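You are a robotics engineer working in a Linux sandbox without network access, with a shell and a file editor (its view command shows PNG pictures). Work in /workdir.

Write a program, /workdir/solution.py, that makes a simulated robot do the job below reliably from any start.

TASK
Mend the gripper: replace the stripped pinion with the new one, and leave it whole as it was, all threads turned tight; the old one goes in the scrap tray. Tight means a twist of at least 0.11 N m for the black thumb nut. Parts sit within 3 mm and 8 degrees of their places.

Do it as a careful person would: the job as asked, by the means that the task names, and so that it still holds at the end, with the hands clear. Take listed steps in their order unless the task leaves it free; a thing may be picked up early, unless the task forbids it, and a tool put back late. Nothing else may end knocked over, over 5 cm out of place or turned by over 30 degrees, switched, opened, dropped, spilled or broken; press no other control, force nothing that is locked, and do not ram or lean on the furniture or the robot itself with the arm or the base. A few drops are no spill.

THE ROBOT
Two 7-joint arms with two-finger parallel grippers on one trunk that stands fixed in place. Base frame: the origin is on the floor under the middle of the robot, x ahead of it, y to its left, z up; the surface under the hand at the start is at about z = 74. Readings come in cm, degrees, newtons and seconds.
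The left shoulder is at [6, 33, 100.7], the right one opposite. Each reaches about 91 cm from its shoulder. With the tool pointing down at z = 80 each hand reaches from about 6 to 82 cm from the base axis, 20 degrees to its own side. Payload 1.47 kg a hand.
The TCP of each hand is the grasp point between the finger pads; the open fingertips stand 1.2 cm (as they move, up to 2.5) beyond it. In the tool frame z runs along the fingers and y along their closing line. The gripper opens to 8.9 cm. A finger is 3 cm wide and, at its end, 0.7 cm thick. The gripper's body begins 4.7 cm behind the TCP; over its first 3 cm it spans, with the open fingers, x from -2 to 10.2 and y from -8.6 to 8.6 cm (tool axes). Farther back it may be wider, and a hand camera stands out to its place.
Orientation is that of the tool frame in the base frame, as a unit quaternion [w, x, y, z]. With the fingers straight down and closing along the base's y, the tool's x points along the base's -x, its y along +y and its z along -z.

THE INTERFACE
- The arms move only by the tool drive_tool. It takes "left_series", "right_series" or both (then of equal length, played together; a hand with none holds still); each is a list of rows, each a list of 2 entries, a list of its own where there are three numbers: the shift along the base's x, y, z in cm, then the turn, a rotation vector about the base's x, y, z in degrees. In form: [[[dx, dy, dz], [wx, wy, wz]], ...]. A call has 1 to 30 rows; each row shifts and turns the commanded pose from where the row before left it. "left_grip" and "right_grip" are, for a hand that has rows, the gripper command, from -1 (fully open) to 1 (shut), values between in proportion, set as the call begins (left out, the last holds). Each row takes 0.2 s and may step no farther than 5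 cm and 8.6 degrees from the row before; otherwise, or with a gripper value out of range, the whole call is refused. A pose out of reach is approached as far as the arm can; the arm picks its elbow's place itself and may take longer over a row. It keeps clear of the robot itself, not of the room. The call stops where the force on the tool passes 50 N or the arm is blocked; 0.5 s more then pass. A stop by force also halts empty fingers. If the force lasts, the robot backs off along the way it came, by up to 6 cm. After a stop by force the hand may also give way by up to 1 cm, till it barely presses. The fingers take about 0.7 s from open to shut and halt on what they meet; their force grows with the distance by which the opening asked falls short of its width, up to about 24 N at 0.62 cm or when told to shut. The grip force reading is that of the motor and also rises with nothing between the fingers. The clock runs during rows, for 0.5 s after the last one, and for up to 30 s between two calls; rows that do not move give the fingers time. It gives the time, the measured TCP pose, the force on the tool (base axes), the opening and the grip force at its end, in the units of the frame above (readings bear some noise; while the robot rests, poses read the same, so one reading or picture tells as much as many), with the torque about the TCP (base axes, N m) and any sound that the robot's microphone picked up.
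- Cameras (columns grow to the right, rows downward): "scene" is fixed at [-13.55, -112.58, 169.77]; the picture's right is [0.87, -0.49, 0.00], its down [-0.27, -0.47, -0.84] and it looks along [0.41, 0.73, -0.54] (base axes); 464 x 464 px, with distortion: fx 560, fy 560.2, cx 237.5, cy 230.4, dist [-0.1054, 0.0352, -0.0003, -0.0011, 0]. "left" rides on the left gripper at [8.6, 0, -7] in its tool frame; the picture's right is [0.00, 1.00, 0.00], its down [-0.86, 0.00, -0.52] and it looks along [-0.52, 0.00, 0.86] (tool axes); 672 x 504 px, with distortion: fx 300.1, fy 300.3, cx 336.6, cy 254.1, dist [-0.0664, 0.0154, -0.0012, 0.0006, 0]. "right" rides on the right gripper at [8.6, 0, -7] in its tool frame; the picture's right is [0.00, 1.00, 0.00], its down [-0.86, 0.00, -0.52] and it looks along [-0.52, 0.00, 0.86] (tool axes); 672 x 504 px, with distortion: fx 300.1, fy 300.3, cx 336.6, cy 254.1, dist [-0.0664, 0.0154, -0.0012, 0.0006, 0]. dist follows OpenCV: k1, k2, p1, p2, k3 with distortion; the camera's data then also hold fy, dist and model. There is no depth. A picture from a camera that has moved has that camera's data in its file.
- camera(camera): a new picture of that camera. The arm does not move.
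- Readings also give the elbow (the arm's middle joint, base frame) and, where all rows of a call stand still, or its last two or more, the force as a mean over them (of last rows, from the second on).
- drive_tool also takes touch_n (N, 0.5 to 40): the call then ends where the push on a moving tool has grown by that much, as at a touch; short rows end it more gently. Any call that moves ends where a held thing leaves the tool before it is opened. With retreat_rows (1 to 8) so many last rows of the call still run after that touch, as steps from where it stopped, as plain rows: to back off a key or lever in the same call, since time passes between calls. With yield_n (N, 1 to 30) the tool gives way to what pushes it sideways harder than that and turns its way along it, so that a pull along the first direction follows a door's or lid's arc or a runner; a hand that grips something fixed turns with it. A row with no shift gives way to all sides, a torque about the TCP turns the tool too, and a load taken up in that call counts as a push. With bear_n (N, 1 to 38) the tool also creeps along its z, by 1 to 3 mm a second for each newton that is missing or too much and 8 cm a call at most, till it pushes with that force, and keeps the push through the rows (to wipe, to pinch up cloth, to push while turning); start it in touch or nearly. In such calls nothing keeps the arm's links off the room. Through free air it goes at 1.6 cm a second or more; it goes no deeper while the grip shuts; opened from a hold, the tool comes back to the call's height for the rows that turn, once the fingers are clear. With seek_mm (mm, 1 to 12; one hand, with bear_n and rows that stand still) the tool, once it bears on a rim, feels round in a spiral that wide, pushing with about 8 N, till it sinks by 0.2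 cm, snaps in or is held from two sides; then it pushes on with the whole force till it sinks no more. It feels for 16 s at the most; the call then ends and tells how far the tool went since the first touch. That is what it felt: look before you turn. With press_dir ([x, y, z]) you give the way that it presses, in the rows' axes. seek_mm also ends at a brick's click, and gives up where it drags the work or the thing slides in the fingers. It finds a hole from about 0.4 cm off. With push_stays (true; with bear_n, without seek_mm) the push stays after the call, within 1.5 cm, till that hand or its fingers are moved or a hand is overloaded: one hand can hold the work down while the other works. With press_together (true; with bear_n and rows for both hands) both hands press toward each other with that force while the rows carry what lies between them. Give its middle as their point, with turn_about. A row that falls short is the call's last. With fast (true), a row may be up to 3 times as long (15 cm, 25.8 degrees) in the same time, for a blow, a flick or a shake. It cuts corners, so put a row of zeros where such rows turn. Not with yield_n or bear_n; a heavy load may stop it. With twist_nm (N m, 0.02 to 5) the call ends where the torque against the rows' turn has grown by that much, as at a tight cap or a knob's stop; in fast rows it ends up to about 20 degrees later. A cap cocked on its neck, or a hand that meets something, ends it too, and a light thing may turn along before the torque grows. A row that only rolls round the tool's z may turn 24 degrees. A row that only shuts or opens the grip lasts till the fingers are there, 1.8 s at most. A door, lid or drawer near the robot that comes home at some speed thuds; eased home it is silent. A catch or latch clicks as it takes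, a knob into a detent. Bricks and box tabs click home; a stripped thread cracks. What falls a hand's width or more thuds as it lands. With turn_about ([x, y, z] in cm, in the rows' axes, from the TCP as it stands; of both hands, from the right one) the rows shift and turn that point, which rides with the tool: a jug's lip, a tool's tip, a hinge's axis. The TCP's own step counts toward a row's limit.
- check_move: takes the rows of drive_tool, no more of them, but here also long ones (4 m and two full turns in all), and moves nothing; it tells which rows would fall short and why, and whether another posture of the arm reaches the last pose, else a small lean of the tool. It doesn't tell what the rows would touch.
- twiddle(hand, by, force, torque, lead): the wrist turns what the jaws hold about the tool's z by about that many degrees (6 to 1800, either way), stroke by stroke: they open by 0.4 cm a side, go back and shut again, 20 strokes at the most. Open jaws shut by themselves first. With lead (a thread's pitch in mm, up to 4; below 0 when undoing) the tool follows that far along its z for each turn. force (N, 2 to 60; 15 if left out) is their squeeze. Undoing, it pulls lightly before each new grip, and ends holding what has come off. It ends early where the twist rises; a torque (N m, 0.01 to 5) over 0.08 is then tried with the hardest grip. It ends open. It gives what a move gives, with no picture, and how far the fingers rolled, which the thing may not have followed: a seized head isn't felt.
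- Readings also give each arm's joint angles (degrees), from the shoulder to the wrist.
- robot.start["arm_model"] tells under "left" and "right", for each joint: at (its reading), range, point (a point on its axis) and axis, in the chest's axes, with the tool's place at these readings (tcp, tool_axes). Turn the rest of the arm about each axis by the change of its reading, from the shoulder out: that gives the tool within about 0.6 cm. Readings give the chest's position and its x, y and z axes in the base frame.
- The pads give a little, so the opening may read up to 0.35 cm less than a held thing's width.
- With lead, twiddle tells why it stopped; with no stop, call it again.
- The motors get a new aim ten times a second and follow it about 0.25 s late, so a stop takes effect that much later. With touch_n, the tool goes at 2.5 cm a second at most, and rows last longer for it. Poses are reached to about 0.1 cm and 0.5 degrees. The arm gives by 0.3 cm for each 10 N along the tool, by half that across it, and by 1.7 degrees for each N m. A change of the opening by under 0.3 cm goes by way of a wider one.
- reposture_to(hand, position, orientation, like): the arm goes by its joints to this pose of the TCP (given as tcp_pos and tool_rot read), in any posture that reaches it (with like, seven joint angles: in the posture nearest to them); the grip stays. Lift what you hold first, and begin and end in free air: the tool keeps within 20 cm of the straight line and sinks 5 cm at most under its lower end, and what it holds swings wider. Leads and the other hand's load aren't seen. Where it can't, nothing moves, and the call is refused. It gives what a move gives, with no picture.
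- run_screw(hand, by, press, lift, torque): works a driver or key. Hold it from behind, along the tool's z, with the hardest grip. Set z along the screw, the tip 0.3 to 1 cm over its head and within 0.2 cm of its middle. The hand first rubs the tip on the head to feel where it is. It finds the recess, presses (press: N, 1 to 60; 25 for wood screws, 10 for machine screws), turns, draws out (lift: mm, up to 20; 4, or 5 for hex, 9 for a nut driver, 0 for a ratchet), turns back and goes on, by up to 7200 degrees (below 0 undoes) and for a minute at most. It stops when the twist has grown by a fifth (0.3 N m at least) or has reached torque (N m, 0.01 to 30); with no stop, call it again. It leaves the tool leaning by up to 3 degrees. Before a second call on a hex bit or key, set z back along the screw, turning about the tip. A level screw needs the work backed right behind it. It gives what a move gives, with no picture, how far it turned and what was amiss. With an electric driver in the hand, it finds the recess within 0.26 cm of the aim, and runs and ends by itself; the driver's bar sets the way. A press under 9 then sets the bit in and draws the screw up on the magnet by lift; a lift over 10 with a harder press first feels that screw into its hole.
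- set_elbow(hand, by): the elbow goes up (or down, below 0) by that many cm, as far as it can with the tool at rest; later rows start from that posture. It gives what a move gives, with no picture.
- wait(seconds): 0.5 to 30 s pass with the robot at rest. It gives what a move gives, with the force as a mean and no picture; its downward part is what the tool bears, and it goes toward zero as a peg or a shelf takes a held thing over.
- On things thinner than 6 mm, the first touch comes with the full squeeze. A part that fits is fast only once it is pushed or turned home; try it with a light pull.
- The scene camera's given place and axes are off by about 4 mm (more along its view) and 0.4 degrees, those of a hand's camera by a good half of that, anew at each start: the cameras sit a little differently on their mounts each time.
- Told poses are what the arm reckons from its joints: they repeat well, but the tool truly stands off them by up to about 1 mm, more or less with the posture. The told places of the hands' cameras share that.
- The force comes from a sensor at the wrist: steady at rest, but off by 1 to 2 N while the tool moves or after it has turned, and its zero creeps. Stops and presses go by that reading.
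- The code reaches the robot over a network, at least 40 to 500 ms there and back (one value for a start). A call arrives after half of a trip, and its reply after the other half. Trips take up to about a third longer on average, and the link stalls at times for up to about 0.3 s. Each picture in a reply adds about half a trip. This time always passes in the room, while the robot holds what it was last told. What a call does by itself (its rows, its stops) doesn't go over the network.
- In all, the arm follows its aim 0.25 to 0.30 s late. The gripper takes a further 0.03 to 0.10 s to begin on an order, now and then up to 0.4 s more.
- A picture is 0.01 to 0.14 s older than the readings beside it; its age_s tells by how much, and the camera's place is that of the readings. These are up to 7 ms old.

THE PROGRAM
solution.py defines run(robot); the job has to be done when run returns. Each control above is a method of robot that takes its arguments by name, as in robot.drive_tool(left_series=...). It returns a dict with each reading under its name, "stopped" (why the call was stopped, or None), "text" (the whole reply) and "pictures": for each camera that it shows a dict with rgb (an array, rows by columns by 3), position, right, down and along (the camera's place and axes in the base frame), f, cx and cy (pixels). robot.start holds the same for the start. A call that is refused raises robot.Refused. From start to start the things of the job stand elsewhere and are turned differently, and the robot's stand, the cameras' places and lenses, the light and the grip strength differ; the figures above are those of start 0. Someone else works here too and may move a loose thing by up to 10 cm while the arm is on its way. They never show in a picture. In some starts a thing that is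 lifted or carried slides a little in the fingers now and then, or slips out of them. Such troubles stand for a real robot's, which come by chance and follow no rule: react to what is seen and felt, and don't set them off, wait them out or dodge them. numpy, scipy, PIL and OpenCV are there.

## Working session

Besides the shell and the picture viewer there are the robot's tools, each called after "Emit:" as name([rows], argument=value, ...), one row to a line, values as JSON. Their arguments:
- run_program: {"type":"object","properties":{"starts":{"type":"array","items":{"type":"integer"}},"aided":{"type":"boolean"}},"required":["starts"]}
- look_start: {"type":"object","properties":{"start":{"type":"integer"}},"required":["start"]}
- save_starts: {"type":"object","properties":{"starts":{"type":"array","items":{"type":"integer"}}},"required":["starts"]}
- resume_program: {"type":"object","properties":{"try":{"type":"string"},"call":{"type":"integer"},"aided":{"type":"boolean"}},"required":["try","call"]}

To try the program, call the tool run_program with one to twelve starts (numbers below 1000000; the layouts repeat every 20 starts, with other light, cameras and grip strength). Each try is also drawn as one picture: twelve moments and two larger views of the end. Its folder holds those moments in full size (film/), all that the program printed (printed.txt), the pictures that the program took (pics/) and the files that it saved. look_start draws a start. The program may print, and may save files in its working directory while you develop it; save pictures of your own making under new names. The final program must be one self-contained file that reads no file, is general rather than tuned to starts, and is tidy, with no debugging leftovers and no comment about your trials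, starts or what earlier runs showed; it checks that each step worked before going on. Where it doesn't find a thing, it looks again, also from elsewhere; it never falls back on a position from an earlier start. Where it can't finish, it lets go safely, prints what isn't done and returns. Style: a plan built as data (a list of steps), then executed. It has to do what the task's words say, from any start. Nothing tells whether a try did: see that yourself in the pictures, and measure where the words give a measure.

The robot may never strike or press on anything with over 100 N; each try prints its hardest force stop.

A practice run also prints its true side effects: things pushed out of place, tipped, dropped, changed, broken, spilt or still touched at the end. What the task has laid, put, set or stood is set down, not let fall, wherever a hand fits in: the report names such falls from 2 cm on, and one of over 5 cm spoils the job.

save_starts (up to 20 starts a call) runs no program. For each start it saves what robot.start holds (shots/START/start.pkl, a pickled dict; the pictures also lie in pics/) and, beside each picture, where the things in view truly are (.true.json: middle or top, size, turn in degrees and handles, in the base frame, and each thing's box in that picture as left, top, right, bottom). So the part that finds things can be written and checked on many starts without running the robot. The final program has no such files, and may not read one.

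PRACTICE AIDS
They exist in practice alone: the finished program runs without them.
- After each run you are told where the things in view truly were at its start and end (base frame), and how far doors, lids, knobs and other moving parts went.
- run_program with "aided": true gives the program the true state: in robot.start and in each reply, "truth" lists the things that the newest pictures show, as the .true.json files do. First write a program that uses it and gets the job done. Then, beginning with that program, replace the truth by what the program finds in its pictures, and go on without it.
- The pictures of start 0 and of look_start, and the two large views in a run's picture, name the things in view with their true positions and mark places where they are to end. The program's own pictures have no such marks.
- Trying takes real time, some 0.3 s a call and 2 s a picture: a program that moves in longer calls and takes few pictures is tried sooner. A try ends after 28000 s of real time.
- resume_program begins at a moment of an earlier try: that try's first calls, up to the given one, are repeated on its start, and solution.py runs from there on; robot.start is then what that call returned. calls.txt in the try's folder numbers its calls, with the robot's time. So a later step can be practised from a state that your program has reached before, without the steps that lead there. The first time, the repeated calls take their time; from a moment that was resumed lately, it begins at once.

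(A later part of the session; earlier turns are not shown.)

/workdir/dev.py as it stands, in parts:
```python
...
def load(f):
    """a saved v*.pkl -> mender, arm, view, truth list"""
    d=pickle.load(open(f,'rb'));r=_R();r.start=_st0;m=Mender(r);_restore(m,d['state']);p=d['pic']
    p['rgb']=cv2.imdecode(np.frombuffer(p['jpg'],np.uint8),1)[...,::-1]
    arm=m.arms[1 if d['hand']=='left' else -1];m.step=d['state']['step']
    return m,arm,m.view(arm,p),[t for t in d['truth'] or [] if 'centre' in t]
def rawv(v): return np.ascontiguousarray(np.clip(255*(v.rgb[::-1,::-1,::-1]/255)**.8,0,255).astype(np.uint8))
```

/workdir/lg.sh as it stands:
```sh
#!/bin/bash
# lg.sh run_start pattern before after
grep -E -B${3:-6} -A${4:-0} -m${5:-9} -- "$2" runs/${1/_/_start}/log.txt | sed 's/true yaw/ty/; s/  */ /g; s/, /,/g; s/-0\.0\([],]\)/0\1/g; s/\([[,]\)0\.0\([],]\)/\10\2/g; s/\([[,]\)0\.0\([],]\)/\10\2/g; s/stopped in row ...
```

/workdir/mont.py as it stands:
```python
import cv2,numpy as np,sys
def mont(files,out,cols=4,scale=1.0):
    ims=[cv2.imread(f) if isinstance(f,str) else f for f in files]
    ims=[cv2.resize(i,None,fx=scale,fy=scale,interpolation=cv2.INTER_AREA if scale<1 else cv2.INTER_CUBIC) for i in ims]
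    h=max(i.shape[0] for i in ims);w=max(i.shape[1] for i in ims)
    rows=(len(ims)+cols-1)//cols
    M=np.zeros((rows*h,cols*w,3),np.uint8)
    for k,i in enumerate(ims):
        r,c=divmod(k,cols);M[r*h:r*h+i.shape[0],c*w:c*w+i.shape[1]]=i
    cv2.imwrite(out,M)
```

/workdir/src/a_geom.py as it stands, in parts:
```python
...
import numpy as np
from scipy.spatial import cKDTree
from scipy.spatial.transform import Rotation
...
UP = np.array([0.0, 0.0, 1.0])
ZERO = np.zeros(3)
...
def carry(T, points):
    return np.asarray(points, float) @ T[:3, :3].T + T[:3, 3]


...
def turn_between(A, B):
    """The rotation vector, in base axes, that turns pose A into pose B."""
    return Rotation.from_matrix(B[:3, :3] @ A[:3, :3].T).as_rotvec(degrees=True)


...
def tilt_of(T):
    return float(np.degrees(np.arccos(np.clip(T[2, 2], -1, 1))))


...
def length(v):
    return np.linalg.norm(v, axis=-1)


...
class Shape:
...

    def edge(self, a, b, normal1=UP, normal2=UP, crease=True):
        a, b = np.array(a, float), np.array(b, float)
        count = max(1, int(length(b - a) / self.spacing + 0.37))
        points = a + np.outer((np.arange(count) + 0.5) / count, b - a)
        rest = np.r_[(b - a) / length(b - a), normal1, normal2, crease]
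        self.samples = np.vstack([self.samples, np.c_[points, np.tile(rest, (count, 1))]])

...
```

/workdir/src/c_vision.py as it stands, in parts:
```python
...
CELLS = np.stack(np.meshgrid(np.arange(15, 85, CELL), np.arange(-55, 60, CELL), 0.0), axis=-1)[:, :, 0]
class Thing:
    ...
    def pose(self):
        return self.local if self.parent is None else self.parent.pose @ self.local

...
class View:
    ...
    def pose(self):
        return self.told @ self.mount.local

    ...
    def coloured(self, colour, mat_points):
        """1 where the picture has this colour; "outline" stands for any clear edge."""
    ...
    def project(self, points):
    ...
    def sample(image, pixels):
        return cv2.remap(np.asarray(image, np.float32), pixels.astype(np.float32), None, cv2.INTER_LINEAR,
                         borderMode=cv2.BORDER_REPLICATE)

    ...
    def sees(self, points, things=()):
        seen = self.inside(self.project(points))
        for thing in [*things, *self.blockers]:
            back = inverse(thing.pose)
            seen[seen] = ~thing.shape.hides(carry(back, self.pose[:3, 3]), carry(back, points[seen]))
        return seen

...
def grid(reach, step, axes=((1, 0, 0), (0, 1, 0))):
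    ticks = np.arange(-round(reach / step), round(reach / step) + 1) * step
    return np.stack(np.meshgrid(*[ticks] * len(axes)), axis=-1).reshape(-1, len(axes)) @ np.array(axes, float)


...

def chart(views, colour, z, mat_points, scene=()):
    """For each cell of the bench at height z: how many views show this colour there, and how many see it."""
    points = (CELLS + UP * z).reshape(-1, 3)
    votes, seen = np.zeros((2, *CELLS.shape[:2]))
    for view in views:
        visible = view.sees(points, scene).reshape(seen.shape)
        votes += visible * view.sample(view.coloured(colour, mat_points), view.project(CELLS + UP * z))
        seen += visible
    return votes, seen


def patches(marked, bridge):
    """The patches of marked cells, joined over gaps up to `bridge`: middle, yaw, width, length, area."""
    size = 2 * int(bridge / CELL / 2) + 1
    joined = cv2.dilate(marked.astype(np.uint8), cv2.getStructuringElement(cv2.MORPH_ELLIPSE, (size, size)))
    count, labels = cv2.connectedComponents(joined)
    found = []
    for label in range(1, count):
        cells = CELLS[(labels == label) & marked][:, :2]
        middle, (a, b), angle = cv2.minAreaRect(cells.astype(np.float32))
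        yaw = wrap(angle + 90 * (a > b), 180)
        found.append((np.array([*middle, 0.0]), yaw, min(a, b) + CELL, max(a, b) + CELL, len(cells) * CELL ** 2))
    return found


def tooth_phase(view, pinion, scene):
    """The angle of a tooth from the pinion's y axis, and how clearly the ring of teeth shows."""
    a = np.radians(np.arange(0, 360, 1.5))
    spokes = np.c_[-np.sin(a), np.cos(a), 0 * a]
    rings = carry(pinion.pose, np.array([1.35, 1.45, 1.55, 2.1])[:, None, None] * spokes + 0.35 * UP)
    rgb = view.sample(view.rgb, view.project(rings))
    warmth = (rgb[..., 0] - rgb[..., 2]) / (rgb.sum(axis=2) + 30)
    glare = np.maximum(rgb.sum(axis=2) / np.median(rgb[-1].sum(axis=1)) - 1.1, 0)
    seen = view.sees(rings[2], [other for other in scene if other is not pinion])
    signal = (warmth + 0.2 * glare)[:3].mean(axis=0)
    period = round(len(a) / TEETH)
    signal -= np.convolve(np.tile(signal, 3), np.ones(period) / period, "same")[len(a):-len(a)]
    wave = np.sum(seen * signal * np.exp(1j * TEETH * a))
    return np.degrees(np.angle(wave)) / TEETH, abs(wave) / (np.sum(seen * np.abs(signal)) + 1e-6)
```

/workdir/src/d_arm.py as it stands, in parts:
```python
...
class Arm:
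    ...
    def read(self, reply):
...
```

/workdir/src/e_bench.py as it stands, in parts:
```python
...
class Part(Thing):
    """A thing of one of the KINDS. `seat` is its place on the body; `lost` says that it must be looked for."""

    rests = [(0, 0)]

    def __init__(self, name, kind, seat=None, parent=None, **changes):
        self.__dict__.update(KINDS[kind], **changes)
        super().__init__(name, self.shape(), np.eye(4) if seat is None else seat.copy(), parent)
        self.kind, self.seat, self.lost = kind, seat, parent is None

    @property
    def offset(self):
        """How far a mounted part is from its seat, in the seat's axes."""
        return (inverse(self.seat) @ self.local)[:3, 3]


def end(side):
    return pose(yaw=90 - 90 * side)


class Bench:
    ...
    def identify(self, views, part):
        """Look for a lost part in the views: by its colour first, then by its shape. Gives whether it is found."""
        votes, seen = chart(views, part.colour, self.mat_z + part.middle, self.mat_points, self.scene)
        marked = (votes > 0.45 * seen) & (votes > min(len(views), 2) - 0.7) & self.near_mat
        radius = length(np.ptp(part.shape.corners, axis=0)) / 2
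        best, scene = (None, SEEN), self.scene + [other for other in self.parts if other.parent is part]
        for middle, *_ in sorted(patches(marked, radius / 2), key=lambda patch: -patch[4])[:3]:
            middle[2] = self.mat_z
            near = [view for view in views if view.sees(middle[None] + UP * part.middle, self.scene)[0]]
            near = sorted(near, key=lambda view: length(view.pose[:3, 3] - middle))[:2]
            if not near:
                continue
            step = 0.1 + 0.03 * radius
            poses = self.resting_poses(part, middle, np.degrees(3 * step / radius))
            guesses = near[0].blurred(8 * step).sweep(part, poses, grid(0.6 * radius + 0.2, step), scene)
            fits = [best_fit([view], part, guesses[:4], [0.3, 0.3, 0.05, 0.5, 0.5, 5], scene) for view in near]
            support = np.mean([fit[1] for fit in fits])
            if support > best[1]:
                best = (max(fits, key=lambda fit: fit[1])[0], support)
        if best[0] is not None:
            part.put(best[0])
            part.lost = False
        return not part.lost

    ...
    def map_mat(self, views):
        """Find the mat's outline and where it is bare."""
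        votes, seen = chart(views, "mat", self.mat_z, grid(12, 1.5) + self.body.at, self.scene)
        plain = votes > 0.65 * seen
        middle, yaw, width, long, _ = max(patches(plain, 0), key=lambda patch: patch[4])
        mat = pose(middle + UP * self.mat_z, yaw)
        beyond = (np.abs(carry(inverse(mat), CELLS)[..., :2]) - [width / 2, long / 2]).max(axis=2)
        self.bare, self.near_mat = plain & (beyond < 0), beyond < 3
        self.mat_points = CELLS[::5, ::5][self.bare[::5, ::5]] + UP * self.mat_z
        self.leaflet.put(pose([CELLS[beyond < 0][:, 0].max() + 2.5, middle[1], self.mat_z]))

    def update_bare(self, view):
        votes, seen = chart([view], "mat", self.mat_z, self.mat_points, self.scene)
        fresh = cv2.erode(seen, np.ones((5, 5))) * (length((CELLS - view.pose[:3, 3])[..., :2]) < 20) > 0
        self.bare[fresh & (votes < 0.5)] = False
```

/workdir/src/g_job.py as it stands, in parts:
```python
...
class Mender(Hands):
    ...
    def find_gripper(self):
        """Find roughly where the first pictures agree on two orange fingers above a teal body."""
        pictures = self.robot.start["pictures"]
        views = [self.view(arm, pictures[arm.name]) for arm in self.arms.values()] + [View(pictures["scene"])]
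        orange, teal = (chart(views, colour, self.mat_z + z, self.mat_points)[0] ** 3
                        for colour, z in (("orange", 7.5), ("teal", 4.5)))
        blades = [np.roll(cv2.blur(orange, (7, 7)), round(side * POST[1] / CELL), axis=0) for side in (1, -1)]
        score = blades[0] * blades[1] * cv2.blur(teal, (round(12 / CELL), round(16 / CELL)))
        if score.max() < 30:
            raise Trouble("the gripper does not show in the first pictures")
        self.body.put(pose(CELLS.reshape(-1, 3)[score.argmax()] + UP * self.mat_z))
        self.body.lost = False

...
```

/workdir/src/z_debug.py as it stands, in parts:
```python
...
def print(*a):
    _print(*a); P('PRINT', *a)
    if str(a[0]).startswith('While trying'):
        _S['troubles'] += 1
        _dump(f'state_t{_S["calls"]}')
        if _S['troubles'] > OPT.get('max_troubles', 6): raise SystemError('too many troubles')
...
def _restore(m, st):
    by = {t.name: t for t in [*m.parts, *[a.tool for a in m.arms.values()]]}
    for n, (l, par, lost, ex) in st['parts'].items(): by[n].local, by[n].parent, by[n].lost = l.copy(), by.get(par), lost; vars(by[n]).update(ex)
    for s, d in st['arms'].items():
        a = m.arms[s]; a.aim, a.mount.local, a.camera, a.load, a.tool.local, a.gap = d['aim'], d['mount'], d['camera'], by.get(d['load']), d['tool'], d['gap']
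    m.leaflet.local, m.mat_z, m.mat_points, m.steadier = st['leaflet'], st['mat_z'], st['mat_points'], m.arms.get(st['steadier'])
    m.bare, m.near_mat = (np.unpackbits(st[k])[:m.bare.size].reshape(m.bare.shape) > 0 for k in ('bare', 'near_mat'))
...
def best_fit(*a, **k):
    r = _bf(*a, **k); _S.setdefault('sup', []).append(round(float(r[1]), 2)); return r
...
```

```bash
cd /workdir && ./lg.sh 013_4 "STEP 14" 42 0 1; ./lg.sh 013_4 "STEP 16" 0 40 1
```

```text
#330 647.9 l n8 d[0,0,0.07,0,0,135.0] {grip: 0.46} -> [40.68,12.99,83.33] [-44.9,-0.2,0.2] F [0.4,0,0.1] Tz 0.01 g 2.43 0.2 j7 165.2 
#331 650.7 l n8 d[0,0,-0.1,0,0,-135.0] {twist_nm: 0.07,grip: 1.0} -> [40.69,12.99,83.29] [179.9,-0.1,0.2] F [-0.7,1.9,3.7] Tz 0.01 g 1.57 27.3 j7 29.4 
#332 653.2 l n8 d[0,0,0.07,0,0,135.0] {grip: 0.46} -> [40.71,12.99,83.29] [-44.9,0,-0.1] F [0.1,0.4,0] Tz 0.0 g 2.43 0.0 j7 164.8 
#333 655.6 l n8 d[0,0,-0.1,0,0,-135.0] {twist_nm: 0.07,grip: 1.0} -> [40.68,12.96,83.26] [179.8,0,-0.2] F [-0.8,1.5,2.7] Tz 0.03 g 1.57 28.0 j7 29.9 
#334 658.0 l n8 d[0,0,0.07,0,0,135.0] {grip: 0.46} -> [40.71,12.94,83.25] [-44.7,-0.1,-0.1] F [-0.4,0.5,-0.2] Tz 0.0 g 2.43 0.0 j7 165.0 
#335 660.9 l n8 d[0,0,-0.1,0,0,-135.0] {twist_nm: 0.07,grip: 1.0} -> [40.66,12.96,83.25] [179.9,-0.1,-0.1] F [-0.6,1.4,3.2] Tz 0.02 g 1.57 28.1 j7 29.9 
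#336 663.3 l n8 d[0,0,0.07,0,0,135.0] {grip: 0.46} -> [40.7,12.92,83.24] [-44.7,-0.3,0] F [0.3,-0.3,0] Tz 0.0 g 2.43 0.0 j7 165.2 
#337 665.8 l n8 d[0,0,-0.1,0,0,-135.0] {twist_nm: 0.07,grip: 1.0} -> [40.68,12.96,83.21] [179.8,-0.2,-0.1] F [-0.7,1.6,3.2] Tz 0.0 g 1.57 27.5 j7 29.8 
#338 668.7 l n8 d[0,0,0.07,0,0,135.0] {grip: 0.46} -> [40.69,12.96,83.22] [-44.7,-0.3,0.1] F [0.2,0.4,0.1] Tz 0.0 g 2.43 0.1 j7 165.1 
#339 671.1 l n8 d[0,0,-0.1,0,0,-135.0] {twist_nm: 0.07,grip: 1.0} -> [40.68,12.97,83.18] [180.0,0.1,0] F [-0.7,1.3,3.1] Tz 0.02 g 1.57 27.9 j7 30.0 
#340 673.5 l n8 d[0,0,0.07,0,0,135.0] {grip: 0.46} -> [40.7,12.94,83.16] [-44.7,0,0.1] F [-0.3,-0.4,0.2] Tz 0.0 g 2.37 0.2 j7 165.5 
#341 676.4 l n8 d[0,0,-0.1,0,0,-135.0] {twist_nm: 0.07,grip: 1.0} -> [40.67,12.97,83.11] [179.8,0.1,0] F [1.3,1.0,0.1] Tz 0.0 g 1.57 27.8 j7 29.8 
#342 678.8 l n8 d[0,0,0.07,0,0,135.0] {grip: 0.46} -> [40.73,12.91,83.11] [-45.0,0,0.1] F [0.4,0.2,-0.3] Tz 0.0 g 2.37 0.1 j7 165.2 
#343 681.7 l n8 d[0,0,-0.1,0,0,-135.0] {twist_nm: 0.07,grip: 1.0} -> [40.65,12.99,83.1] [179.9,-0.1,0.1] F [-2.4,1.9,1.9] Tz 0.02 g 1.57 28.3 j7 29.7 
#344 684.2 l n8 d[0,0,0.07,0,0,135.0] {grip: 0.46} -> [40.68,12.97,83.16] [-44.9,-0.1,0] F [0.4,0,0] Tz 0.01 g 2.37 0.0 j7 165.1 
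#345 686.6 l n8 d[0,0,-0.1,0,0,-135.0] {twist_nm: 0.07,grip: 1.0} -> [40.71,12.97,83.11] [179.7,0,0.1] F [-1.4,1.8,3.7] Tz 0.02 g 1.57 28.1 j7 29.6 
#346 689.1 l n8 d[0,0,0.07,0,0,135.0] {grip: 0.46} -> [40.67,12.97,83.12] [-44.8,-0.2,0.1] F [0,-0.2,0.3] Tz 0.0 g 2.37 0.0 j7 165.4 
#347 691.5 l n8 d[0,0,-0.1,0,0,-135.0] {twist_nm: 0.07,grip: 1.0} -> [40.72,12.97,83.08] [180.0,0.1,0] F [-0.5,1.5,2.9] Tz 0.02 g 1.57 27.9 j7 30.1 
#348 694.2 l n8 d[0,0,0.07,0,0,135.0] {grip: 0.46} -> [40.7,12.97,83.1] [-44.6,0,0] F [-0.2,0,-0.1] Tz 0.0 g 2.37 0.1 j7 165.5 
#349 696.6 l n8 d[0,0,-0.1,0,0,-135.0] {twist_nm: 0.07,grip: 1.0} -> [40.72,12.97,83.07] [179.7,0,0.1] F [-0.3,1.2,2.7] Tz 0.01 g 1.57 27.6 j7 29.7 
#350 699.0 l n8 d[0,0,0.07,0,0,135.0] {grip: 0.46} -> [40.69,12.96,83.04] [-44.7,-0.1,0] F [-0.5,0.1,-0.1] Tz 0.0 g 2.37 0.0 j7 165.4 
#351 704.3 l n18 d[0,0,-0.1,0,0,-135.0] {twist_nm: 0.07,grip: 1.0} -> [40.71,12.96,82.99] [179.8,0.1,0.1] F [-0.2,1.5,2.7] Tz 0.02 g 1.57 27.4 j7 29.7 
#352 706.7 l n8 d[0,0,0.07,0,0,135.0] {grip: 0.46} -> [40.72,12.91,82.97] [-44.8,-0.1,0.1] F [0.4,0.2,-0.3] Tz 0.0 g 2.37 0.1 j7 165.4 
#353 712.0 l n18 d[0,0,-0.1,0,0,-135.0] {twist_nm: 0.07,grip: 1.0} -> [40.65,12.95,82.94] [179.7,-0.1,0] F [-0.7,1.1,3.5] Tz -0.01 g 1.57 28.1 j7 29.8 
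#354 714.4 l n8 d[0,0,0.07,0,0,135.0] {grip: 0.46} -> [40.69,12.92,83.0] [-44.6,-0.2,0.1] F [0.1,-0.4,-0.3] Tz 0.01 g 2.37 0.1 j7 165.5 
#355 718.9 l n18 d[0,0,-0.1,0,0,-135.0] {twist_nm: 0.07,grip: 1.0} -> [40.69,12.93,82.98] [-170.0,0,0.1] F [0.4,1.0,0.8] Tz -0.05 g 1.57 27.9 j7 39.9 row 18: the torque grew by the amount as
#356 720.1 l n3 d[0,0,0,0,-0.01,-6.0] -> [40.7,12.96,82.98] [-175.8,0,0.1] F [0.4,0.9,0.4] Tz 0.07 g 1.57 28.3 j7 34.2 
#357 722.6 l n8 d[-0.03,0,0.02,-0.02,0.26,131.02] {grip: 0.46} -> [40.68,12.94,82.98] [-44.6,-0.1,0.1] F [-0.2,0,0] Tz 0.0 g 2.37 0.1 j7 165.6 
#358 724.4 l n5 d[0,0,-0.1,0,-0.01,-6.0] {grip: 1.0} -> [40.7,12.95,82.98] [-50.8,-0.2,-0.2] F [-0.9,0.8,3.2] Tz 0.09 g 1.57 28.3 j7 159.1 
#359 725.6 l n3 d[0,0,0,0,-0.01,-6.0] -> [40.71,12.95,82.98] [-56.7,-0.1,0.1] F [-0.4,0.6,2.8] Tz 0.08 g 1.57 28.1 j7 153.2 
#360 726.9 l n3 d[0,0,0,0,-0.01,-6.0] -> [40.72,12.93,82.97] [-62.7,-0.3,0] F [1.4,-0.1,2.2] Tz 0.07 g 1.52 27.6 j7 147.2 
#361 728.1 l n3 d[0,0,0,0,-0.01,-6.0] -> [40.7,12.95,82.96] [-68.7,-0.2,0.1] F [0.2,0.3,3.2] Tz 0.01 g 1.47 27.7 j7 141.2 
#362 729.4 l n3 d[0,0,0,0,-0.01,-6.0] -> [40.69,12.97,82.95] [-74.6,-0.2,0.1] F [0.2,0.6,3.5] Tz 0.11 g 1.44 28.1 j7 135.3 
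#363 730.6 l n3 d[0,0,0,0,-0.01,-6.0] -> [40.7,12.97,82.95] [-80.3,0,0] F [1.5,1.5,3.5] Tz 0.17 g 1.44 27.4 j7 129.6 
#364 731.8 l n3 d[0,0,0,0,-0.01,-6.0] -> [40.7,13.01,82.94] [-86.5,0,0.2] F [0.6,0.9,2.6] Tz 0.12 g 1.44 27.4 j7 123.6 
#365 733.1 l n3 d[0,0,0,0,-0.01,-6.0] -> [40.7,13.02,82.94] [-92.3,-0.3,-0.2] F [0.4,0.9,0.9] Tz 0.17 g 1.44 27.9 j7 117.2 
#366 734.1 l n1 d[0,0,0,0,0,0] {grip: 0.33} -> [40.66,13.0,82.92] [-92.9,-0.2,-0.1] F [-0.4,0.6,0.4] Tz 0.0 g 2.96 0.1 j7 116.7 
#367 735.8 l n5 d[0,0,5.5,0,0,0] -> [40.62,12.99,88.44] [-92.9,-0.3,0] F [-0.4,0.4,0.5] Tz 0.0 g 2.96 0.0 j7 114.8 
#368 camera left
 sight gripper body True [43. 8.18 74.79 0.71 -0.02 0.05] err [-0. -0.02 0.02] ty -89.0 tilt 0 sup [0.86]
 sight left nut True [-0. 0. -0.05 -0. -0.03 0.03] err [-0.06 -0.05 -0.06] ty -157.0 tilt 0 sup [0.9]
PRINT The left nut is tightened to 0.17 N m.
=== STEP 14 fit and tighten the right nut call 368 t 735.8
=== STEP 16 press on the right finger call 456 t 915.9
#457 920.0 l n15 d[-0.14,7.96,3.99,-0.09,-0.03,89.96] -> [42.93,16.13,90.76] [-89.2,0,0.2] F [0.1,-0.5,0.2] Tz -0.01 g 8.88 0.1 j7 114.0 
#458 920.8 l n1 d[0,0,0,0,0,0] {grip: -1.0} -> [42.94,16.12,90.76] [-89.4,0.1,0.2] F [-0.2,-0.5,0.2] Tz -0.01 g 8.88 0.1 j7 114.0 
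#459 camera left
 sight gripper body True [42.98 8.24 74.8 0.65 -0.01 0.09] err [-0.02 -0.06 0.03] ty -89.0 tilt 0 sup [0.84]
#460 922.8 l n5 d[0.01,-1.15,-5.59,-33.0,-0.33,-0.09] -> [42.89,15.02,85.2] [-89.5,-32.9,0.3] F [0.6,-1.0,-0.1] Tz -0.05 g 8.88 0.1 j7 62.9 
#461 926.0 l n13 d[0.04,-3.11,-4.79,-0.03,0.09,-0.01] {touch_n: 5} -> [42.86,11.86,80.39] [-89.5,-32.8,0.3] F [0.4,0.1,0.1] Tz -0.04 g 8.88 0.1 j7 55.6 
#462 927.8 l n1 d[0,0,0,0,0,0] {grip: 1.0} -> [42.91,11.87,80.43] [-89.0,-32.9,-0.4] F [-0.1,0.3,0.1] Tz -0.05 g 7.01 27.6 j7 56.3 
#463 928.9 l n2 d[0,0,-0.2,0,0,0] {touch_n: 15} -> [42.93,11.86,80.44] [-89.2,-32.9,-0.3] F [0,0.2,3.6] Tz 0.01 g 7.01 28.1 j7 56.3 
#464 933.3 r n19 d[-3.78,40.09,-14.84,0,-0.06,-29.41] -> [32.26,0.05,84.93] [90.8,0.2,-0.1] F [0.2,0.1,-0.2] Tz -0.02 g 2.96 0.0 j7 140.8 
#465 934.4 r n1 d[0,0,0,0,0,0] {grip: 0.1} -> [32.25,0.06,84.95] [90.8,0.2,-0.1] F [0.2,0.4,-0.1] Tz -0.01 g 3.97 0.0 j7 140.9 
#466 camera right
 sight right finger True [ 32.27 0.07 74.8 -179.38 0.06 0.05] err [-0.01 0.16 0.01] ty -90.0 tilt 0 sup [0.9]
#467 935.8 r n2 d[0.05,0.01,0.01,0.1,0.03,-0.08] -> [32.3,0.02,84.95] [90.8,0.2,-0.1] F [0.1,-0.2,0] Tz -0.01 g 3.97 0.2 j7 140.7 
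#468 939.4 r n15 d[-0.01,0.02,-5.5,0.1,0.03,-0.08] {touch_n: 4} -> [32.28,0.03,79.5] [90.6,-0.2,0] F [-0.1,0.4,0.1] Tz 0.01 g 3.97 0.1 j7 138.0 
#469 940.7 r n1 d[0,0,0,0,0,0] {grip: 1.0} -> [32.27,0.03,79.51] [90.6,-0.2,0] F [0.1,0.3,0.4] Tz 0.02 g 1.79 27.6 j7 138.1 
#470 camera right
 hold right finger [-0.07 0.1 -4.7 91.15 -0.08 0.27] err [-0.02 0.2 0.02] ty -90.0 tilt 0 sup [0.74]
#471 943.3 r n9 d[0,0,1.9,0,0,0] {touch_n: 5} -> [32.33,0.02,81.42] [90.6,-0.1,-0.1] F [0.1,-0.4,-0.4] Tz 0.0 g 1.79 28.3 j7 139.0 
#472 946.0 r n10 d[10.86,4.74,7.23,0.36,-0.08,-1.13] -> [43.14,4.78,88.6] [89.2,-0.7,-0.2] F [-0.3,-0.4,-0.4] Tz -0.01 g 1.79 27.9 j7 132.4 
#473 camera right
 sight_load right finger [-0.07 0.1 -4.7 91.15 -0.08 0.27] now 0.67 err [-0.03 0.17 0.02] ty -91.0 tilt 1 sup [0.74]
 sight gripper body True [43. 8.37 74.79 0.63 -0. 0.01] err [-0. 0.06 0.02] ty -89.0 tilt 0 sup [0.82]
 sight right rack True [ 0. 0.13 0. 0.06 -0.39 -0. ] err [ 0.02 0.01 -0.03] ty -89.0 tilt 0 sup [0.91]
#474 948.2 r n5 d[0.01,0.08,-1.81,-0.22,0.07,0.1] -> [43.17,4.85,86.82] [89.2,-0.2,0.1] F [-0.3,-0.3,-0.2] Tz -0.01 g 1.79 27.8 j7 132.2 
#475 camera right
 sight_load right finger [-0.07 0.1 -4.7 91.15 -0.08 0.27] now 0.67 err [-0.02 0.19 0.04] ty -91.0 tilt 0 sup [0.75]
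 sight gripper body True [43. 8.4 74.8 0.65 -0.01 0.04] err [-0. 0.1 0.02] ty -89.0 tilt 0 sup [0.87]
#476 950.1 r n4 d[-0.01,0.04,-0.36,0.04,-0.07,0.14] -> [43.17,4.88,86.44] [89.7,-0.3,0] F [-0.4,0.2,-0.5] Tz -0.01 g 1.79 28.3 j7 131.7 
#477 952.4 r n19 d[-0.01,0.01,-1.75,-0.01,-0.03,-0.07] {touch_n: 2.5} -> [43.18,4.92,85.94] [89.7,-0.3,0.2] F [0,0.1,0.6] Tz -0.01 g 1.79 28.5 j7 131.6 row 8: TOUCH
#478 955.0 r n10 d[0,0,0,0,0,0] {bear_n: 3.0} -> [43.15,4.92,85.44] [89.7,-0.2,0] F [-0.6,-0.3,-0.1] Tz 0.0 g 1.79 27.5 j7 131.6 
#479 958.5 r n14 d[0,0,-1.26,0,0,0] {touch_n: 15} -> [43.19,4.98,85.01] [89.8,-0.2,0.5] F [-0.2,-0.2,0.4] Tz 0.0 g 1.79 27.6 j7 131.0 heard: snap | row 14: TOUCH
#480 959.7 r n1 d[0,0,0,0,0,0] {grip: 0.1} -> [43.19,4.99,85.0] [89.8,-0.2,0.5] F [0.3,0.1,0] Tz 0.0 g 4.0 0.1 j7 131.0 
#481 961.3 r n5 d[0,0,5.5,0,0,0] -> [43.18,4.99,90.52] [89.8,-0.2,0.5] F [0.1,-0.1,0.2] Tz 0.0 g 4.0 0.1 j7 132.2 
#482 camera right
 sight gripper body True [43.05 8.42 74.8 0.57 0.02 -0.03] err [-0.05 0.13 0.03] ty -89.0 tilt 0 sup [0.89]
 sight right finger True [-0.04 0.02 0.07 -0.51 -0.79 -0.06] err [-0.01 0.11 0.08] ty -90.0 tilt 1 sup [0.87]
=== STEP 17 press on the left finger call 482 t 961.3
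#483 962.8 l n1 d[0,0,0,0,0,0] {grip: -1.0} -> [43.04,11.91,80.41] [-89.3,-33.1,-0.1] F [-0.2,0.4,0] Tz 0.01 g 8.88 0.1 j7 55.7 
#484 964.5 l n5 d[-0.04,4.37,6.7,0,0,0] -> [43.0,16.29,87.17] [-89.2,-33.1,-0.2] F [-0.6,0.3,-0.1] Tz 0.05 g 8.88 0.1 j7 65.3 
#485 967.9 l n14 d[-6.94,26.14,12.79,31.59,-8.32,-30.68] -> [36.06,42.41,99.96] [-120.0,0,-0.3] F [-1.2,0.7,0.4] Tz 0.01 g 8.88 0.1 j7 50.0 
```

```bash
cd /workdir && cp -r src src_013 && for s in 0 2 4 7 9 10 11 13; do echo "== $s"; grep -c . runs/013_start$s/log.txt; grep -E "^PRINT" runs/013_start$s/log.txt | cut -c1-150 | sort | uniq -c | sort -rn | head -3; done; ls runs/013_start4/v0*.pkl | head -12 | xargs -n1 basename | tr '\n' ' '; grep -l "left the tool" runs/013_*/log.txt
```

```text
== 0
146
      2 PRINT While trying to undo the right nut: the right arm fell short of its goal
== 2
656
      1 PRINT While trying to fit the new pinion: stopped in row 7 (left hand): the held thing left the tool; the commanded pose is now the measured one
      1 PRINT While trying to check the racks: the racks do not stay in their places
      1 PRINT The right nut is tightened to 0.17 N m.
== 4
679
      1 PRINT The right nut is tightened to 0.19 N m.
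      1 PRINT The left nut is tightened to 0.17 N m.
      1 PRINT The gripper is mended and the stripped pinion is in the scrap tray.
== 7
621
      1 PRINT While trying to undo the left nut: there is no free spot for the left nut
      1 PRINT While trying to check the racks: the racks do not stay in their places
      1 PRINT The right nut is tightened to 0.21 N m.
== 9
145
      2 PRINT While trying to undo the right nut: the right arm fell short of its goal
== 10
286
      1 PRINT While trying to undo the left nut: there is no free spot for the left nut
      1 PRINT While trying to lift off the cover: there is no free spot for the cover
== 11
244
      1 PRINT While trying to undo the left nut: the left nut has left the hand
      1 PRINT While trying to undo the left nut: stopped in row 1 (left hand): the held thing left the tool; the commanded pose is now the measured one
== 13
270
      2 PRINT While trying to lift off the cover: there is no free spot for the cover
v0004.pkl v0006.pkl v0008.pkl v0010.pkl v0012.pkl v0020.pkl v0022.pkl v0024.pkl v0026.pkl v0029.pkl v0038.pkl v0045.pkl runs/013_start11/log.txt
runs/013_start2/log.txt
```

```bash
cd /workdir && ./lg.sh 013_11 "has left the hand" 8 6 1; echo; ./lg.sh 013_2 "left the tool" 5 26 1
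```

```text
#183 405.7 l n7 d[0,0,0,0,0,135.0] {grip: 1.0} -> [40.75,7.91,83.41] [-44.7,0.3,-0.1] F [-3.9,4.1,2.3] Tz 0.01 g 1.51 21.2 j7 172.1 
#184 408.6 l n8 d[0,0,0.01,0,0,-135.0] {grip: 0.46} -> [40.92,7.77,83.42] [179.8,0.1,0] F [-0.9,0.5,0.4] Tz -0.01 g 2.35 0.0 j7 37.5 
#185 411.0 l n7 d[0,0,0,0,0,135.0] {grip: 1.0} -> [40.73,7.93,83.39] [-44.8,0.1,0] F [-4.0,4.3,2.8] Tz 0.0 g 1.51 21.7 j7 171.8 
#186 413.5 l n9 d[0,0,0.7,0,0,0] {touch_n: 4} -> [40.94,7.85,84.11] [-45.2,-0.3,0] F [0.1,-0.1,0] Tz -0.01 g 1.51 22.7 j7 171.2 
#187 camera left
 hold left nut [ 0.22 0.04 -2.69 45.2 0.2 0.25] err [0.16 0.07 0.06] ty 54.0 tilt 0 sup [0.6]
#188 415.2 l n2 d[0,0,1.0,0,0,0] -> [40.91,7.88,85.06] [-45.2,-0.3,0] F [0.1,0.2,-0.1] Tz 0.0 g 1.51 22.4 j7 171.0 
#189 418.0 l n10 d[7.38,7.53,-4.09,-0.2,-0.06,-44.93] -> [48.33,15.36,80.96] [-90.0,-0.3,-0.2] F [0.1,-0.7,-0.6] Tz 0.0 g 0.0 17.6 j7 113.7 
PRINT While trying to undo the left nut: the left nut has left the hand
#190 418.9 l n1 d[0,0,0,0,0,0] {grip: 1.0} -> [48.33,15.36,81.0] [-90.0,-0.3,-0.2] F [0.1,-0.6,-0.4] Tz 0.0 g 0.0 18.5 j7 113.7 row 1: the held thing left the tool
PRINT While trying to undo the left nut: row 1: the held thing left the tool; the commanded pose is now the measured one
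too many troubles
END 418.9
 T new pinion [50.5,3.4,76.0] 32.0 0
 T grey gear cover [43.0,3.0,80.6] -90.0 0

#267 560.6 l n10 d[0,-0.01,-3.37,-0.09,-0.06,0.04] {touch_n: 4} -> [34.55,9.66,78.54] [-59.3,0.3,0] F [0.2,0.2,0] Tz -0.01 g 2.96 0.0 j7 155.3 
#268 561.7 l n1 d[0,0,0,0,0,0] {grip: 1.0} -> [34.52,9.66,78.57] [-59.3,-0.1,0.2] F [0.2,-0.1,-0.2] Tz -0.01 g 1.44 27.8 j7 155.9 
#269 camera left
 hold new pinion [-0.05 -0.07 -3.76 60.05 0.26 0.01] err [ 0.1 -0.04 0.04] ty -84.0 tilt 1 sup [0.69]
#270 564.6 l n9 d[0,0,1.9,0,0,0] {touch_n: 5} -> [34.53,9.67,80.52] [-59.3,-0.1,0.2] F [-0.3,-0.1,-0.4] Tz -0.01 g 1.44 27.9 j7 163.5 
#271 566.7 l n10 d[8.54,-6.98,6.02,-0.1,-0.26,-26.04] -> [36.5,7.68,86.59] [-65.3,0,0] F [-0.4,-1.9,-0.2] Tz 0.0 g 0.0 22.6 j7 162.9 row 7: the held thing left the tool
PRINT While trying to fit the new pinion: row 7: the held thing left the tool; the commanded pose is now the measured one
#272 567.6 l n1 d[0,0,0,0,0,0] {grip: 1.0} -> [36.5,7.98,86.51] [-64.8,0,-0.2] F [0.2,-0.2,-0.1] Tz 0.01 g 0.0 22.9 j7 163.0 
#273 568.7 l n1 d[0,0,0,0,0,0] {grip: 0.44} -> [36.5,7.97,86.51] [-64.8,0,-0.2] F [0.2,-0.2,-0.2] Tz 0.0 g 2.48 0.1 j7 163.0 
#274 572.0 l n13 d[0,0,5.5,0,0,0] {touch_n: 15} -> [36.48,8.04,92.06] [-64.8,0,-0.2] F [-0.3,-0.1,0] Tz 0.0 g 2.48 0.1 j7 167.2 
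#275 573.0 r n1 d[0,0,0,0,0,0] {grip: -1.0} -> [35.98,-40.03,99.85] [120.1,0.1,0.1] F [0.1,0.3,0.7] Tz 0.0 g 8.88 0.1 j7 72.1 
#276 575.0 l n6 d[-0.09,0.31,-1.28,0,0,-19.17] -> [36.42,8.33,90.76] [-84.1,0,-0.2] F [-0.3,0.1,0.2] Tz 0.0 g 2.48 0.0 j7 148.6 
#277 576.3 l n1 d[0,0,0,0,0,0] {grip: -1.0} -> [36.41,8.33,90.77] [-84.1,0,-0.2] F [-0.1,0.1,0.2] Tz 0.01 g 8.88 0.0 j7 148.6 
#278 camera left
#279 578.2 l n4 d[0,0,0,-0.1,0,-90.0] -> [36.43,8.33,90.75] [-174.3,-0.1,0.1] F [-0.2,-0.4,0] Tz 0.01 g 8.88 0.1 j7 69.4 
#280 camera left
#281 580.0 l n4 d[0,0,0,-0.1,0,-90.0] -> [36.37,8.29,90.76] [95.6,0.2,0.2] F [-0.4,-0.1,0.4] Tz 0.0 g 8.88 0.1 j7 -7.2 
#282 camera left
#283 581.9 l n4 d[0,0,0,-0.1,0,-90.0] -> [36.4,8.29,90.8] [5.4,-0.1,0] F [0.3,0,-0.2] Tz 0.0 g 8.88 0.1 j7 -88.8 
#284 camera left
 identify new pinion True [34.16 9.74 74.81 -1.09 -0.03 -0. ] err [ 0.06 -0.06 0. ] ty -82.0 tilt 0 sup [0.88,0.84]
#285 591.2 l n30 d[-1.88,1.35,0,0.02,0.01,244.33] -> [34.6,9.47,90.72] [-109.8,0.1,0.1] F [-0.2,-0.1,-0.1] Tz 0.0 g 8.88 0.0 j7 128.4 
#286 593.9 l n10 d[-0.38,0.27,-6.73,-0.01,0,48.87] -> [34.25,9.74,84.03] [-61.2,0.1,0.1] F [0.1,0,0.1] Tz 0.01 g 8.88 0.1 j7 168.9 
#287 595.2 l n1 d[0,0,0,0,0,0] {grip: 0.33} -> [34.24,9.73,84.04] [-61.2,0.1,0.1] F [0.1,0.2,0.1] Tz 0.0 g 3.04 0.0 j7 168.9 
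#288 camera left
 sight new pinion True [34.17 9.73 74.8 -1.08 0.01 0.01] err [ 0.07 -0.07 -0. ] ty -82.0 tilt 0 sup [0.88]
#289 597.1 l n3 d[-0.02,-0.01,-2.1,-0.04,0.02,-3.66] -> [34.21,9.74,81.89] [-64.7,0.1,-0.1] F [-0.2,0.2,0.2] Tz -0.01 g 3.04 0.1 j7 162.2 
#290 599.9 l n10 d[-0.01,0,-3.37,-0.02,-0.04,-0.04] {touch_n: 4} -> [34.22,9.75,78.6] [-64.7,0.1,-0.1] F [0,0.3,-0.1] Tz 0.0 g 3.04 0.1 j7 151.4 
#291 601.0 l n1 d[0,0,0,0,0,0] {grip: 1.0} -> [34.21,9.76,78.59] [-64.7,0.1,-0.1] F [-0.2,0.3,-0.3] Tz 0.0 g 1.44 27.9 j7 151.3 
#292 camera left
 hold new pinion [ 0.05 -0. -3.78 59.91 -0.1 -0. ] err [ 0.1 -0.12 -0.01] ty -86.0 tilt 1 sup [0.65]
#293 604.0 l n9 d[0,0,1.9,0,0,0] {touch_n: 5} -> [34.2,9.71,80.48] [-64.7,0,0] F [-0.1,0,-0.7] Tz -0.01 g 1.44 27.5 j7 158.8 
```

```bash
cd /workdir && cat > t6.py <<'E'
from dev import *
def survey(run):
    """mender after both calibrations and the ten survey views"""
    fs=sorted(glob.glob(f'runs/{run}/v*.pkl'))[:10]
    m,_,_,_=load(fs[0]);st=pickle.load(open(f'runs/{run}/state_3.pkl','rb'));V=[]
    for f in fs:
        mm,arm,v,tr=load(f);v.mount.local=st['arms'][arm.side]['mount'];V.append(v)
    _restore(m,st);return m,V
from dev import _restore
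if __name__=='__main__':
  ims=[]
  for run in ('013_start7','013_start10','013_start13','013_start4'):
    m,V=survey(run);row=[]
    for W in (V[5:],V):
        votes,seen=chart(W,'mat',m.mat_z,grid(12,1.5)+m.body.at,m.scene)
        row.append(np.dstack([votes>0.65*seen,votes>0.65*seen,votes>0.45*seen])[:,20:200]*255)
    ims.append(np.vstack(row))
  cv2.imwrite('o.png',cv2.resize(np.hstack(ims).astype(np.uint8),None,fx=1.6,fy=1.6,interpolation=0))
E
python3 t6.py
```

```text
(no output)
```

View /workdir/o.png

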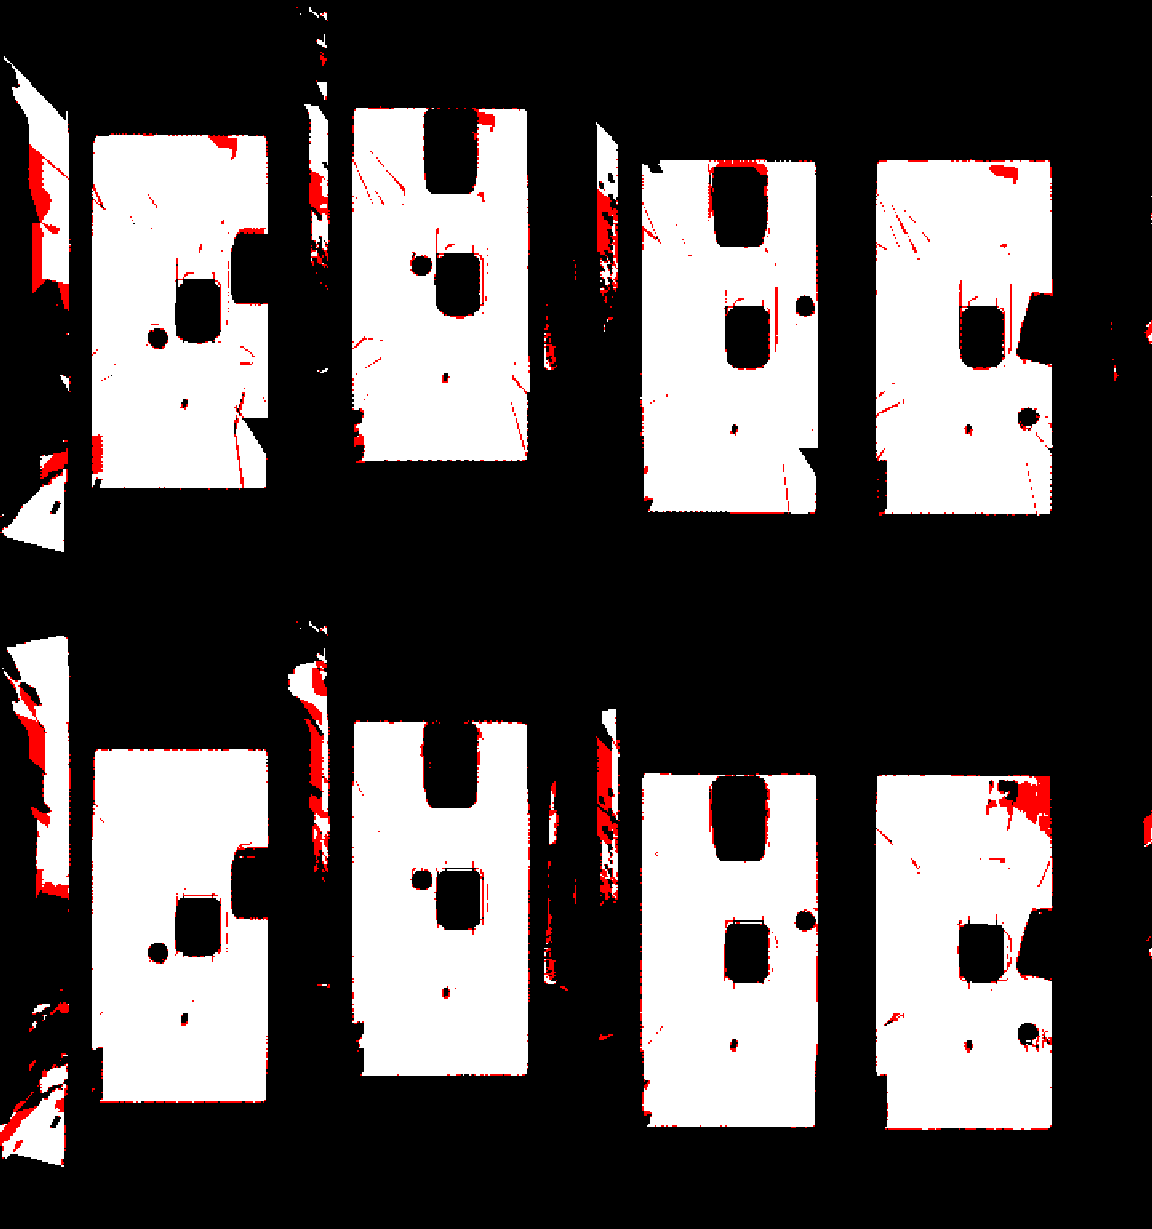

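```bash
cd /workdir && python3 - <<'E'
import re
def sub(f,a,b,cnt=1):
    s=open(f).read();assert s.count(a)>=1,(f,a);open(f,'w').write(s.replace(a,b) if cnt==0 else s.replace(a,b,cnt))
def between(f,a,b,new):
    s=open(f).read();i=s.index(a);j=s.index(b,i) if b else len(s);open(f,'w').write(s[:i]+new+s[j:])
open('ed.py','w').write('''def sub(f,a,b,cnt=1):
    s=open(f).read();assert s.count(a)>=1,(f,a);open(f,'w').write(s.replace(a,b) if cnt==0 else s.replace(a,b,cnt))
def between(f,a,b,new):
    s=open(f).read();i=s.index(a);j=s.index(b,i) if b else len(s);open(f,'w').write(s[:i]+new+s[j:])
A,B,C,D,E,F,G,Z=['src/'+n+'.py' for n in 'a_geom b_parts c_vision d_arm e_bench f_hands g_job z_debug'.split()]
''')
from ed import *
between(C,'def chart(','def patches','''def chart(views, colour, points, mat_points, scene=()):
    """For each point of a table of points: how many views show this colour there, and how many see it."""
    votes, seen = np.zeros((2, *points.shape[:2]))
    for view in views:
        visible = view.sees(points.reshape(-1, 3), scene).reshape(seen.shape)
        votes += visible * view.sample(view.coloured(colour, mat_points), view.project(points))
        seen += visible
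    return votes, seen


def tumble(views, part, middle, mat_points, scene):
    """Poses near `middle`, turned any way, in which the part fills the space where all views show its colour."""
    rng, size = np.random.default_rng(0), 37
    centre, step = part.shape.middle, (1.4 * part.shape.radius + 0.8) / (size // 2)
    cube = middle + step * (np.indices([size] * 3).reshape(3, size, -1).transpose(1, 2, 0) - size // 2)
    votes, seen = chart(views, part.colour, cube, mat_points, scene)
    merit = np.where(cube[..., 2] > mat_points[0, 2] - 0.6, np.clip(np.minimum(votes, 3) - 3 * (seen - votes), -3, 3), -3)
    merit = gaussian_filter(merit.reshape([size] * 3), 0.7)
    points = 0.93 * (rng.choice(part.shape.samples[:, :3], 90) - centre)

    def score(turns, places):
        cells = np.rint((points @ turns.transpose(0, 2, 1) + places[:, None]) / step).astype(int) + size // 2
        return merit[tuple(np.clip(cells, 0, size - 1).T)].mean(axis=0)

    turns = Rotation.from_quat(rng.normal(size=(3000, 4))).as_matrix()
    places = rng.choice(cube.reshape(-1, 3)[merit.ravel() >= merit.max() - 1], len(turns)) - middle
    scores = score(turns, places)
    for jitter, count in zip(np.geomspace(0.25, 0.03, 120), np.geomspace(len(turns), 8, 120)):
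        best = np.argsort(-scores)[:round(count)]
        turns, places, scores = turns[best], places[best], scores[best]
        tried = (Rotation.from_rotvec(rng.normal(0, jitter, places.shape)).as_matrix() @ turns,
                 places + rng.normal(0, 0.5 * jitter * part.shape.radius, places.shape))
        new = score(*tried)
        better = new > scores
        turns[better], places[better], scores[better] = tried[0][better], tried[1][better], new[better]
    return [np.block([[R, (middle + at - R @ centre)[:, None]], [ZERO, 1]]) for R, at in zip(turns, places)]


''')
sub(C,'''from the pinion's y axis''','''from the pinion's x axis''')
sub(C,'np.c_[-np.sin(a), np.cos(a), 0 * a]','np.c_[np.cos(a), np.sin(a), 0 * a]')
sub(A,'from scipy.spatial import cKDTree','from scipy.ndimage import gaussian_filter\nfrom scipy.spatial import cKDTree')
sub(A,'''    def edge(self, a, b,''','''    @property
    def middle(self):
        return (self.corners.min(axis=0) + self.corners.max(axis=0)) / 2

    @property
    def radius(self):
        return length(self.corners - self.middle).max()

    def edge(self, a, b,''')
sub(E,'chart(views, part.colour, self.mat_z + part.middle,','chart(views, part.colour, CELLS + UP * (self.mat_z + part.middle),')
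sub(E,'chart(views, "mat", self.mat_z,','chart(views, "mat", CELLS + UP * self.mat_z,')
sub(E,'plain = votes > 0.65 * seen','plain = votes > 0.45 * seen')
between(E,'    def update_bare',None,'\n')
sub(G,'chart(views, colour, self.mat_z + z, self.mat_points)','chart(views, colour, CELLS + UP * (self.mat_z + z), self.mat_points)')
E
cat > t7.py <<'E'
from t6 import *
from dev import chart,tumble,best_fit
for run in sys.argv[1:]:
    m,V=survey(run)
    for p in (m.fingers[1],m.nuts[1],m.new_pinion):
        T0=p.pose.copy();sc=[o for o in m.scene if o is not p]
        mid=carry(T0,p.shape.middle)+np.random.normal(0,.3,3);t=time.time()
        W=[v for v in V[5:9] if v.sees(mid[None],sc)[0]]
        G=tumble(V[5:9],p,mid,m.mat_points,sc);t1=time.time()-t
        print(run,p.name,len(W),round(t1,1))
        for g in G[:5]:
            T,s=best_fit(W,p,[g],[.3,.3,.3,8,8,8],sc)
            f=lambda T:(round(float(length(carry(T,p.shape.middle)-carry(T0,p.shape.middle))),2),round(length(turn_between(T0,T)) if p.period else tilt_of(T)))
            print('   ',f(g),f(T),round(s,2),end='')
        print(' ',round(time.time()-t,1))
E
python3 t7.py 013_start7 013_start10 013_start2 013_start0
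```

```text
013_start7 left finger 4 2.6
    (4.09, 25) (4.18, 23) 0.17    (10.88, 117) (10.73, 110) 0.05    (4.09, 26) (4.1, 22) 0.16    (4.15, 173) (3.88, 170) 0.17    (4.11, 156) (4.19, 158) 0.15  3.1
013_start7 left nut 4 2.3
    (3.0, 87) (3.09, 93) 0.48    (3.1, 179) (3.12, 177) 0.41    (2.97, 179) (3.11, 175) 0.4    (2.85, 171) (2.71, 169) 0.39    (3.04, 94) (3.1, 94) 0.43  2.7
013_start7 new pinion 4 2.4
    (0.34, 161) (0.39, 161) 0.36    (0.23, 160) (0.19, 158) 0.39    (0.23, 158) (0.12, 152) 0.4    (0.17, 164) (0.39, 170) 0.32    (0.29, 150) (0.1, 152) 0.41  2.6
013_start10 left finger 4 2.3
    (10.82, 173) (10.87, 163) 0.06    (9.99, 174) (10.15, 172) 0.07    (9.67, 98) (9.82, 94) 0.07    (9.79, 161) (9.84, 160) 0.08    (9.83, 167) (9.89, 171) 0.06  2.9
013_start10 left nut 4 2.2
    (0.42, 7) (0.05, 1) 0.8    (0.14, 71) (0.13, 71) 0.42    (0.36, 3) (0.05, 2) 0.8    (0.41, 5) (0.05, 2) 0.79    (0.42, 13) (0.05, 3) 0.79  2.5
013_start10 new pinion 4 2.2
    (0.51, 163) (0.45, 165) 0.79    (0.74, 175) (0.64, 172) 0.29    (0.68, 175) (0.69, 174) 0.3    (0.54, 163) (0.56, 159) 0.78    (0.55, 173) (0.86, 174) 0.48  2.5
013_start2 left finger 4 2.3
    (3.97, 13) (3.78, 9) 0.32    (4.25, 17) (4.34, 19) 0.18    (4.05, 16) (4.08, 18) 0.18    (4.12, 26) (3.79, 23) 0.2    (4.12, 21) (4.17, 25) 0.15  2.8
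013_start2 left nut 4 2.1
    (0.09, 51) (0.32, 48) 0.4    (0.09, 1) (0.02, 1) 0.81    (0.07, 180) (0.03, 178) 0.83    (0.14, 60) (0.12, 70) 0.38    (0.13, 50) (0.11, 51) 0.36  2.3
013_start2 new pinion 4 2.2
    (0.13, 161) (0.4, 159) 0.41    (0.06, 164) (0.18, 159) 0.41    (0.12, 164) (0.12, 158) 0.51    (0.26, 159) (0.28, 161) 0.34    (0.25, 158) (0.24, 160) 0.38  2.5
013_start0 left finger 4 2.3
    (4.06, 26) (3.63, 26) 0.18    (4.05, 26) (3.94, 26) 0.14    (4.03, 30) (3.91, 27) 0.14    (3.94, 17) (3.81, 19) 0.2    (4.15, 156) (4.11, 149) 0.13  2.8
013_start0 left nut 0 1.9
    (2.93, 167) (0.0, 0) 0.0    (2.97, 165) (0.0, 0) 0.0    (2.94, 172) (0.0, 0) 0.0    (2.86, 166) (0.0, 0) 0.0    (2.88, 161) (0.0, 0) 0.0  1.9
013_start0 new pinion 2 1.5
    (0.64, 135) (0.75, 136) 0.33    (0.66, 133) (0.71, 133) 0.34    (0.67, 134) (0.6, 125) 0.45    (0.66, 129) (0.62, 127) 0.4    (0.65, 131) (0.7, 131) 0.35  1.7
numpy/_core/fromnumeric.py:3860: RuntimeWarning: Mean of empty slice.
  return _methods._mean(a, axis=axis, dtype=dtype,
numpy/_core/_methods.py:144: RuntimeWarning: invalid value encountered in scalar divide
  ret = ret.dtype.type(ret / rcount)
```

```bash
cd /workdir && cat > t8.py <<'E'
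from t6 import *
m,V=survey(sys.argv[1]);ims=[]
for v in V[5:9]:
    a=rawv(v);b=np.zeros_like(a)
    for c,col in (('orange',(0,140,255)),('brass',(0,255,255)),('black',(255,0,0)),('beige',(150,150,150))):
        b[v.coloured(c,m.mat_points)[::-1,::-1]>.5]=col
    ims.append(np.vstack([a,b])[:,120:560])
cv2.imwrite('o.png',np.hstack(ims))
E
python3 t8.py 013_start10
```

```text
(no output)
```

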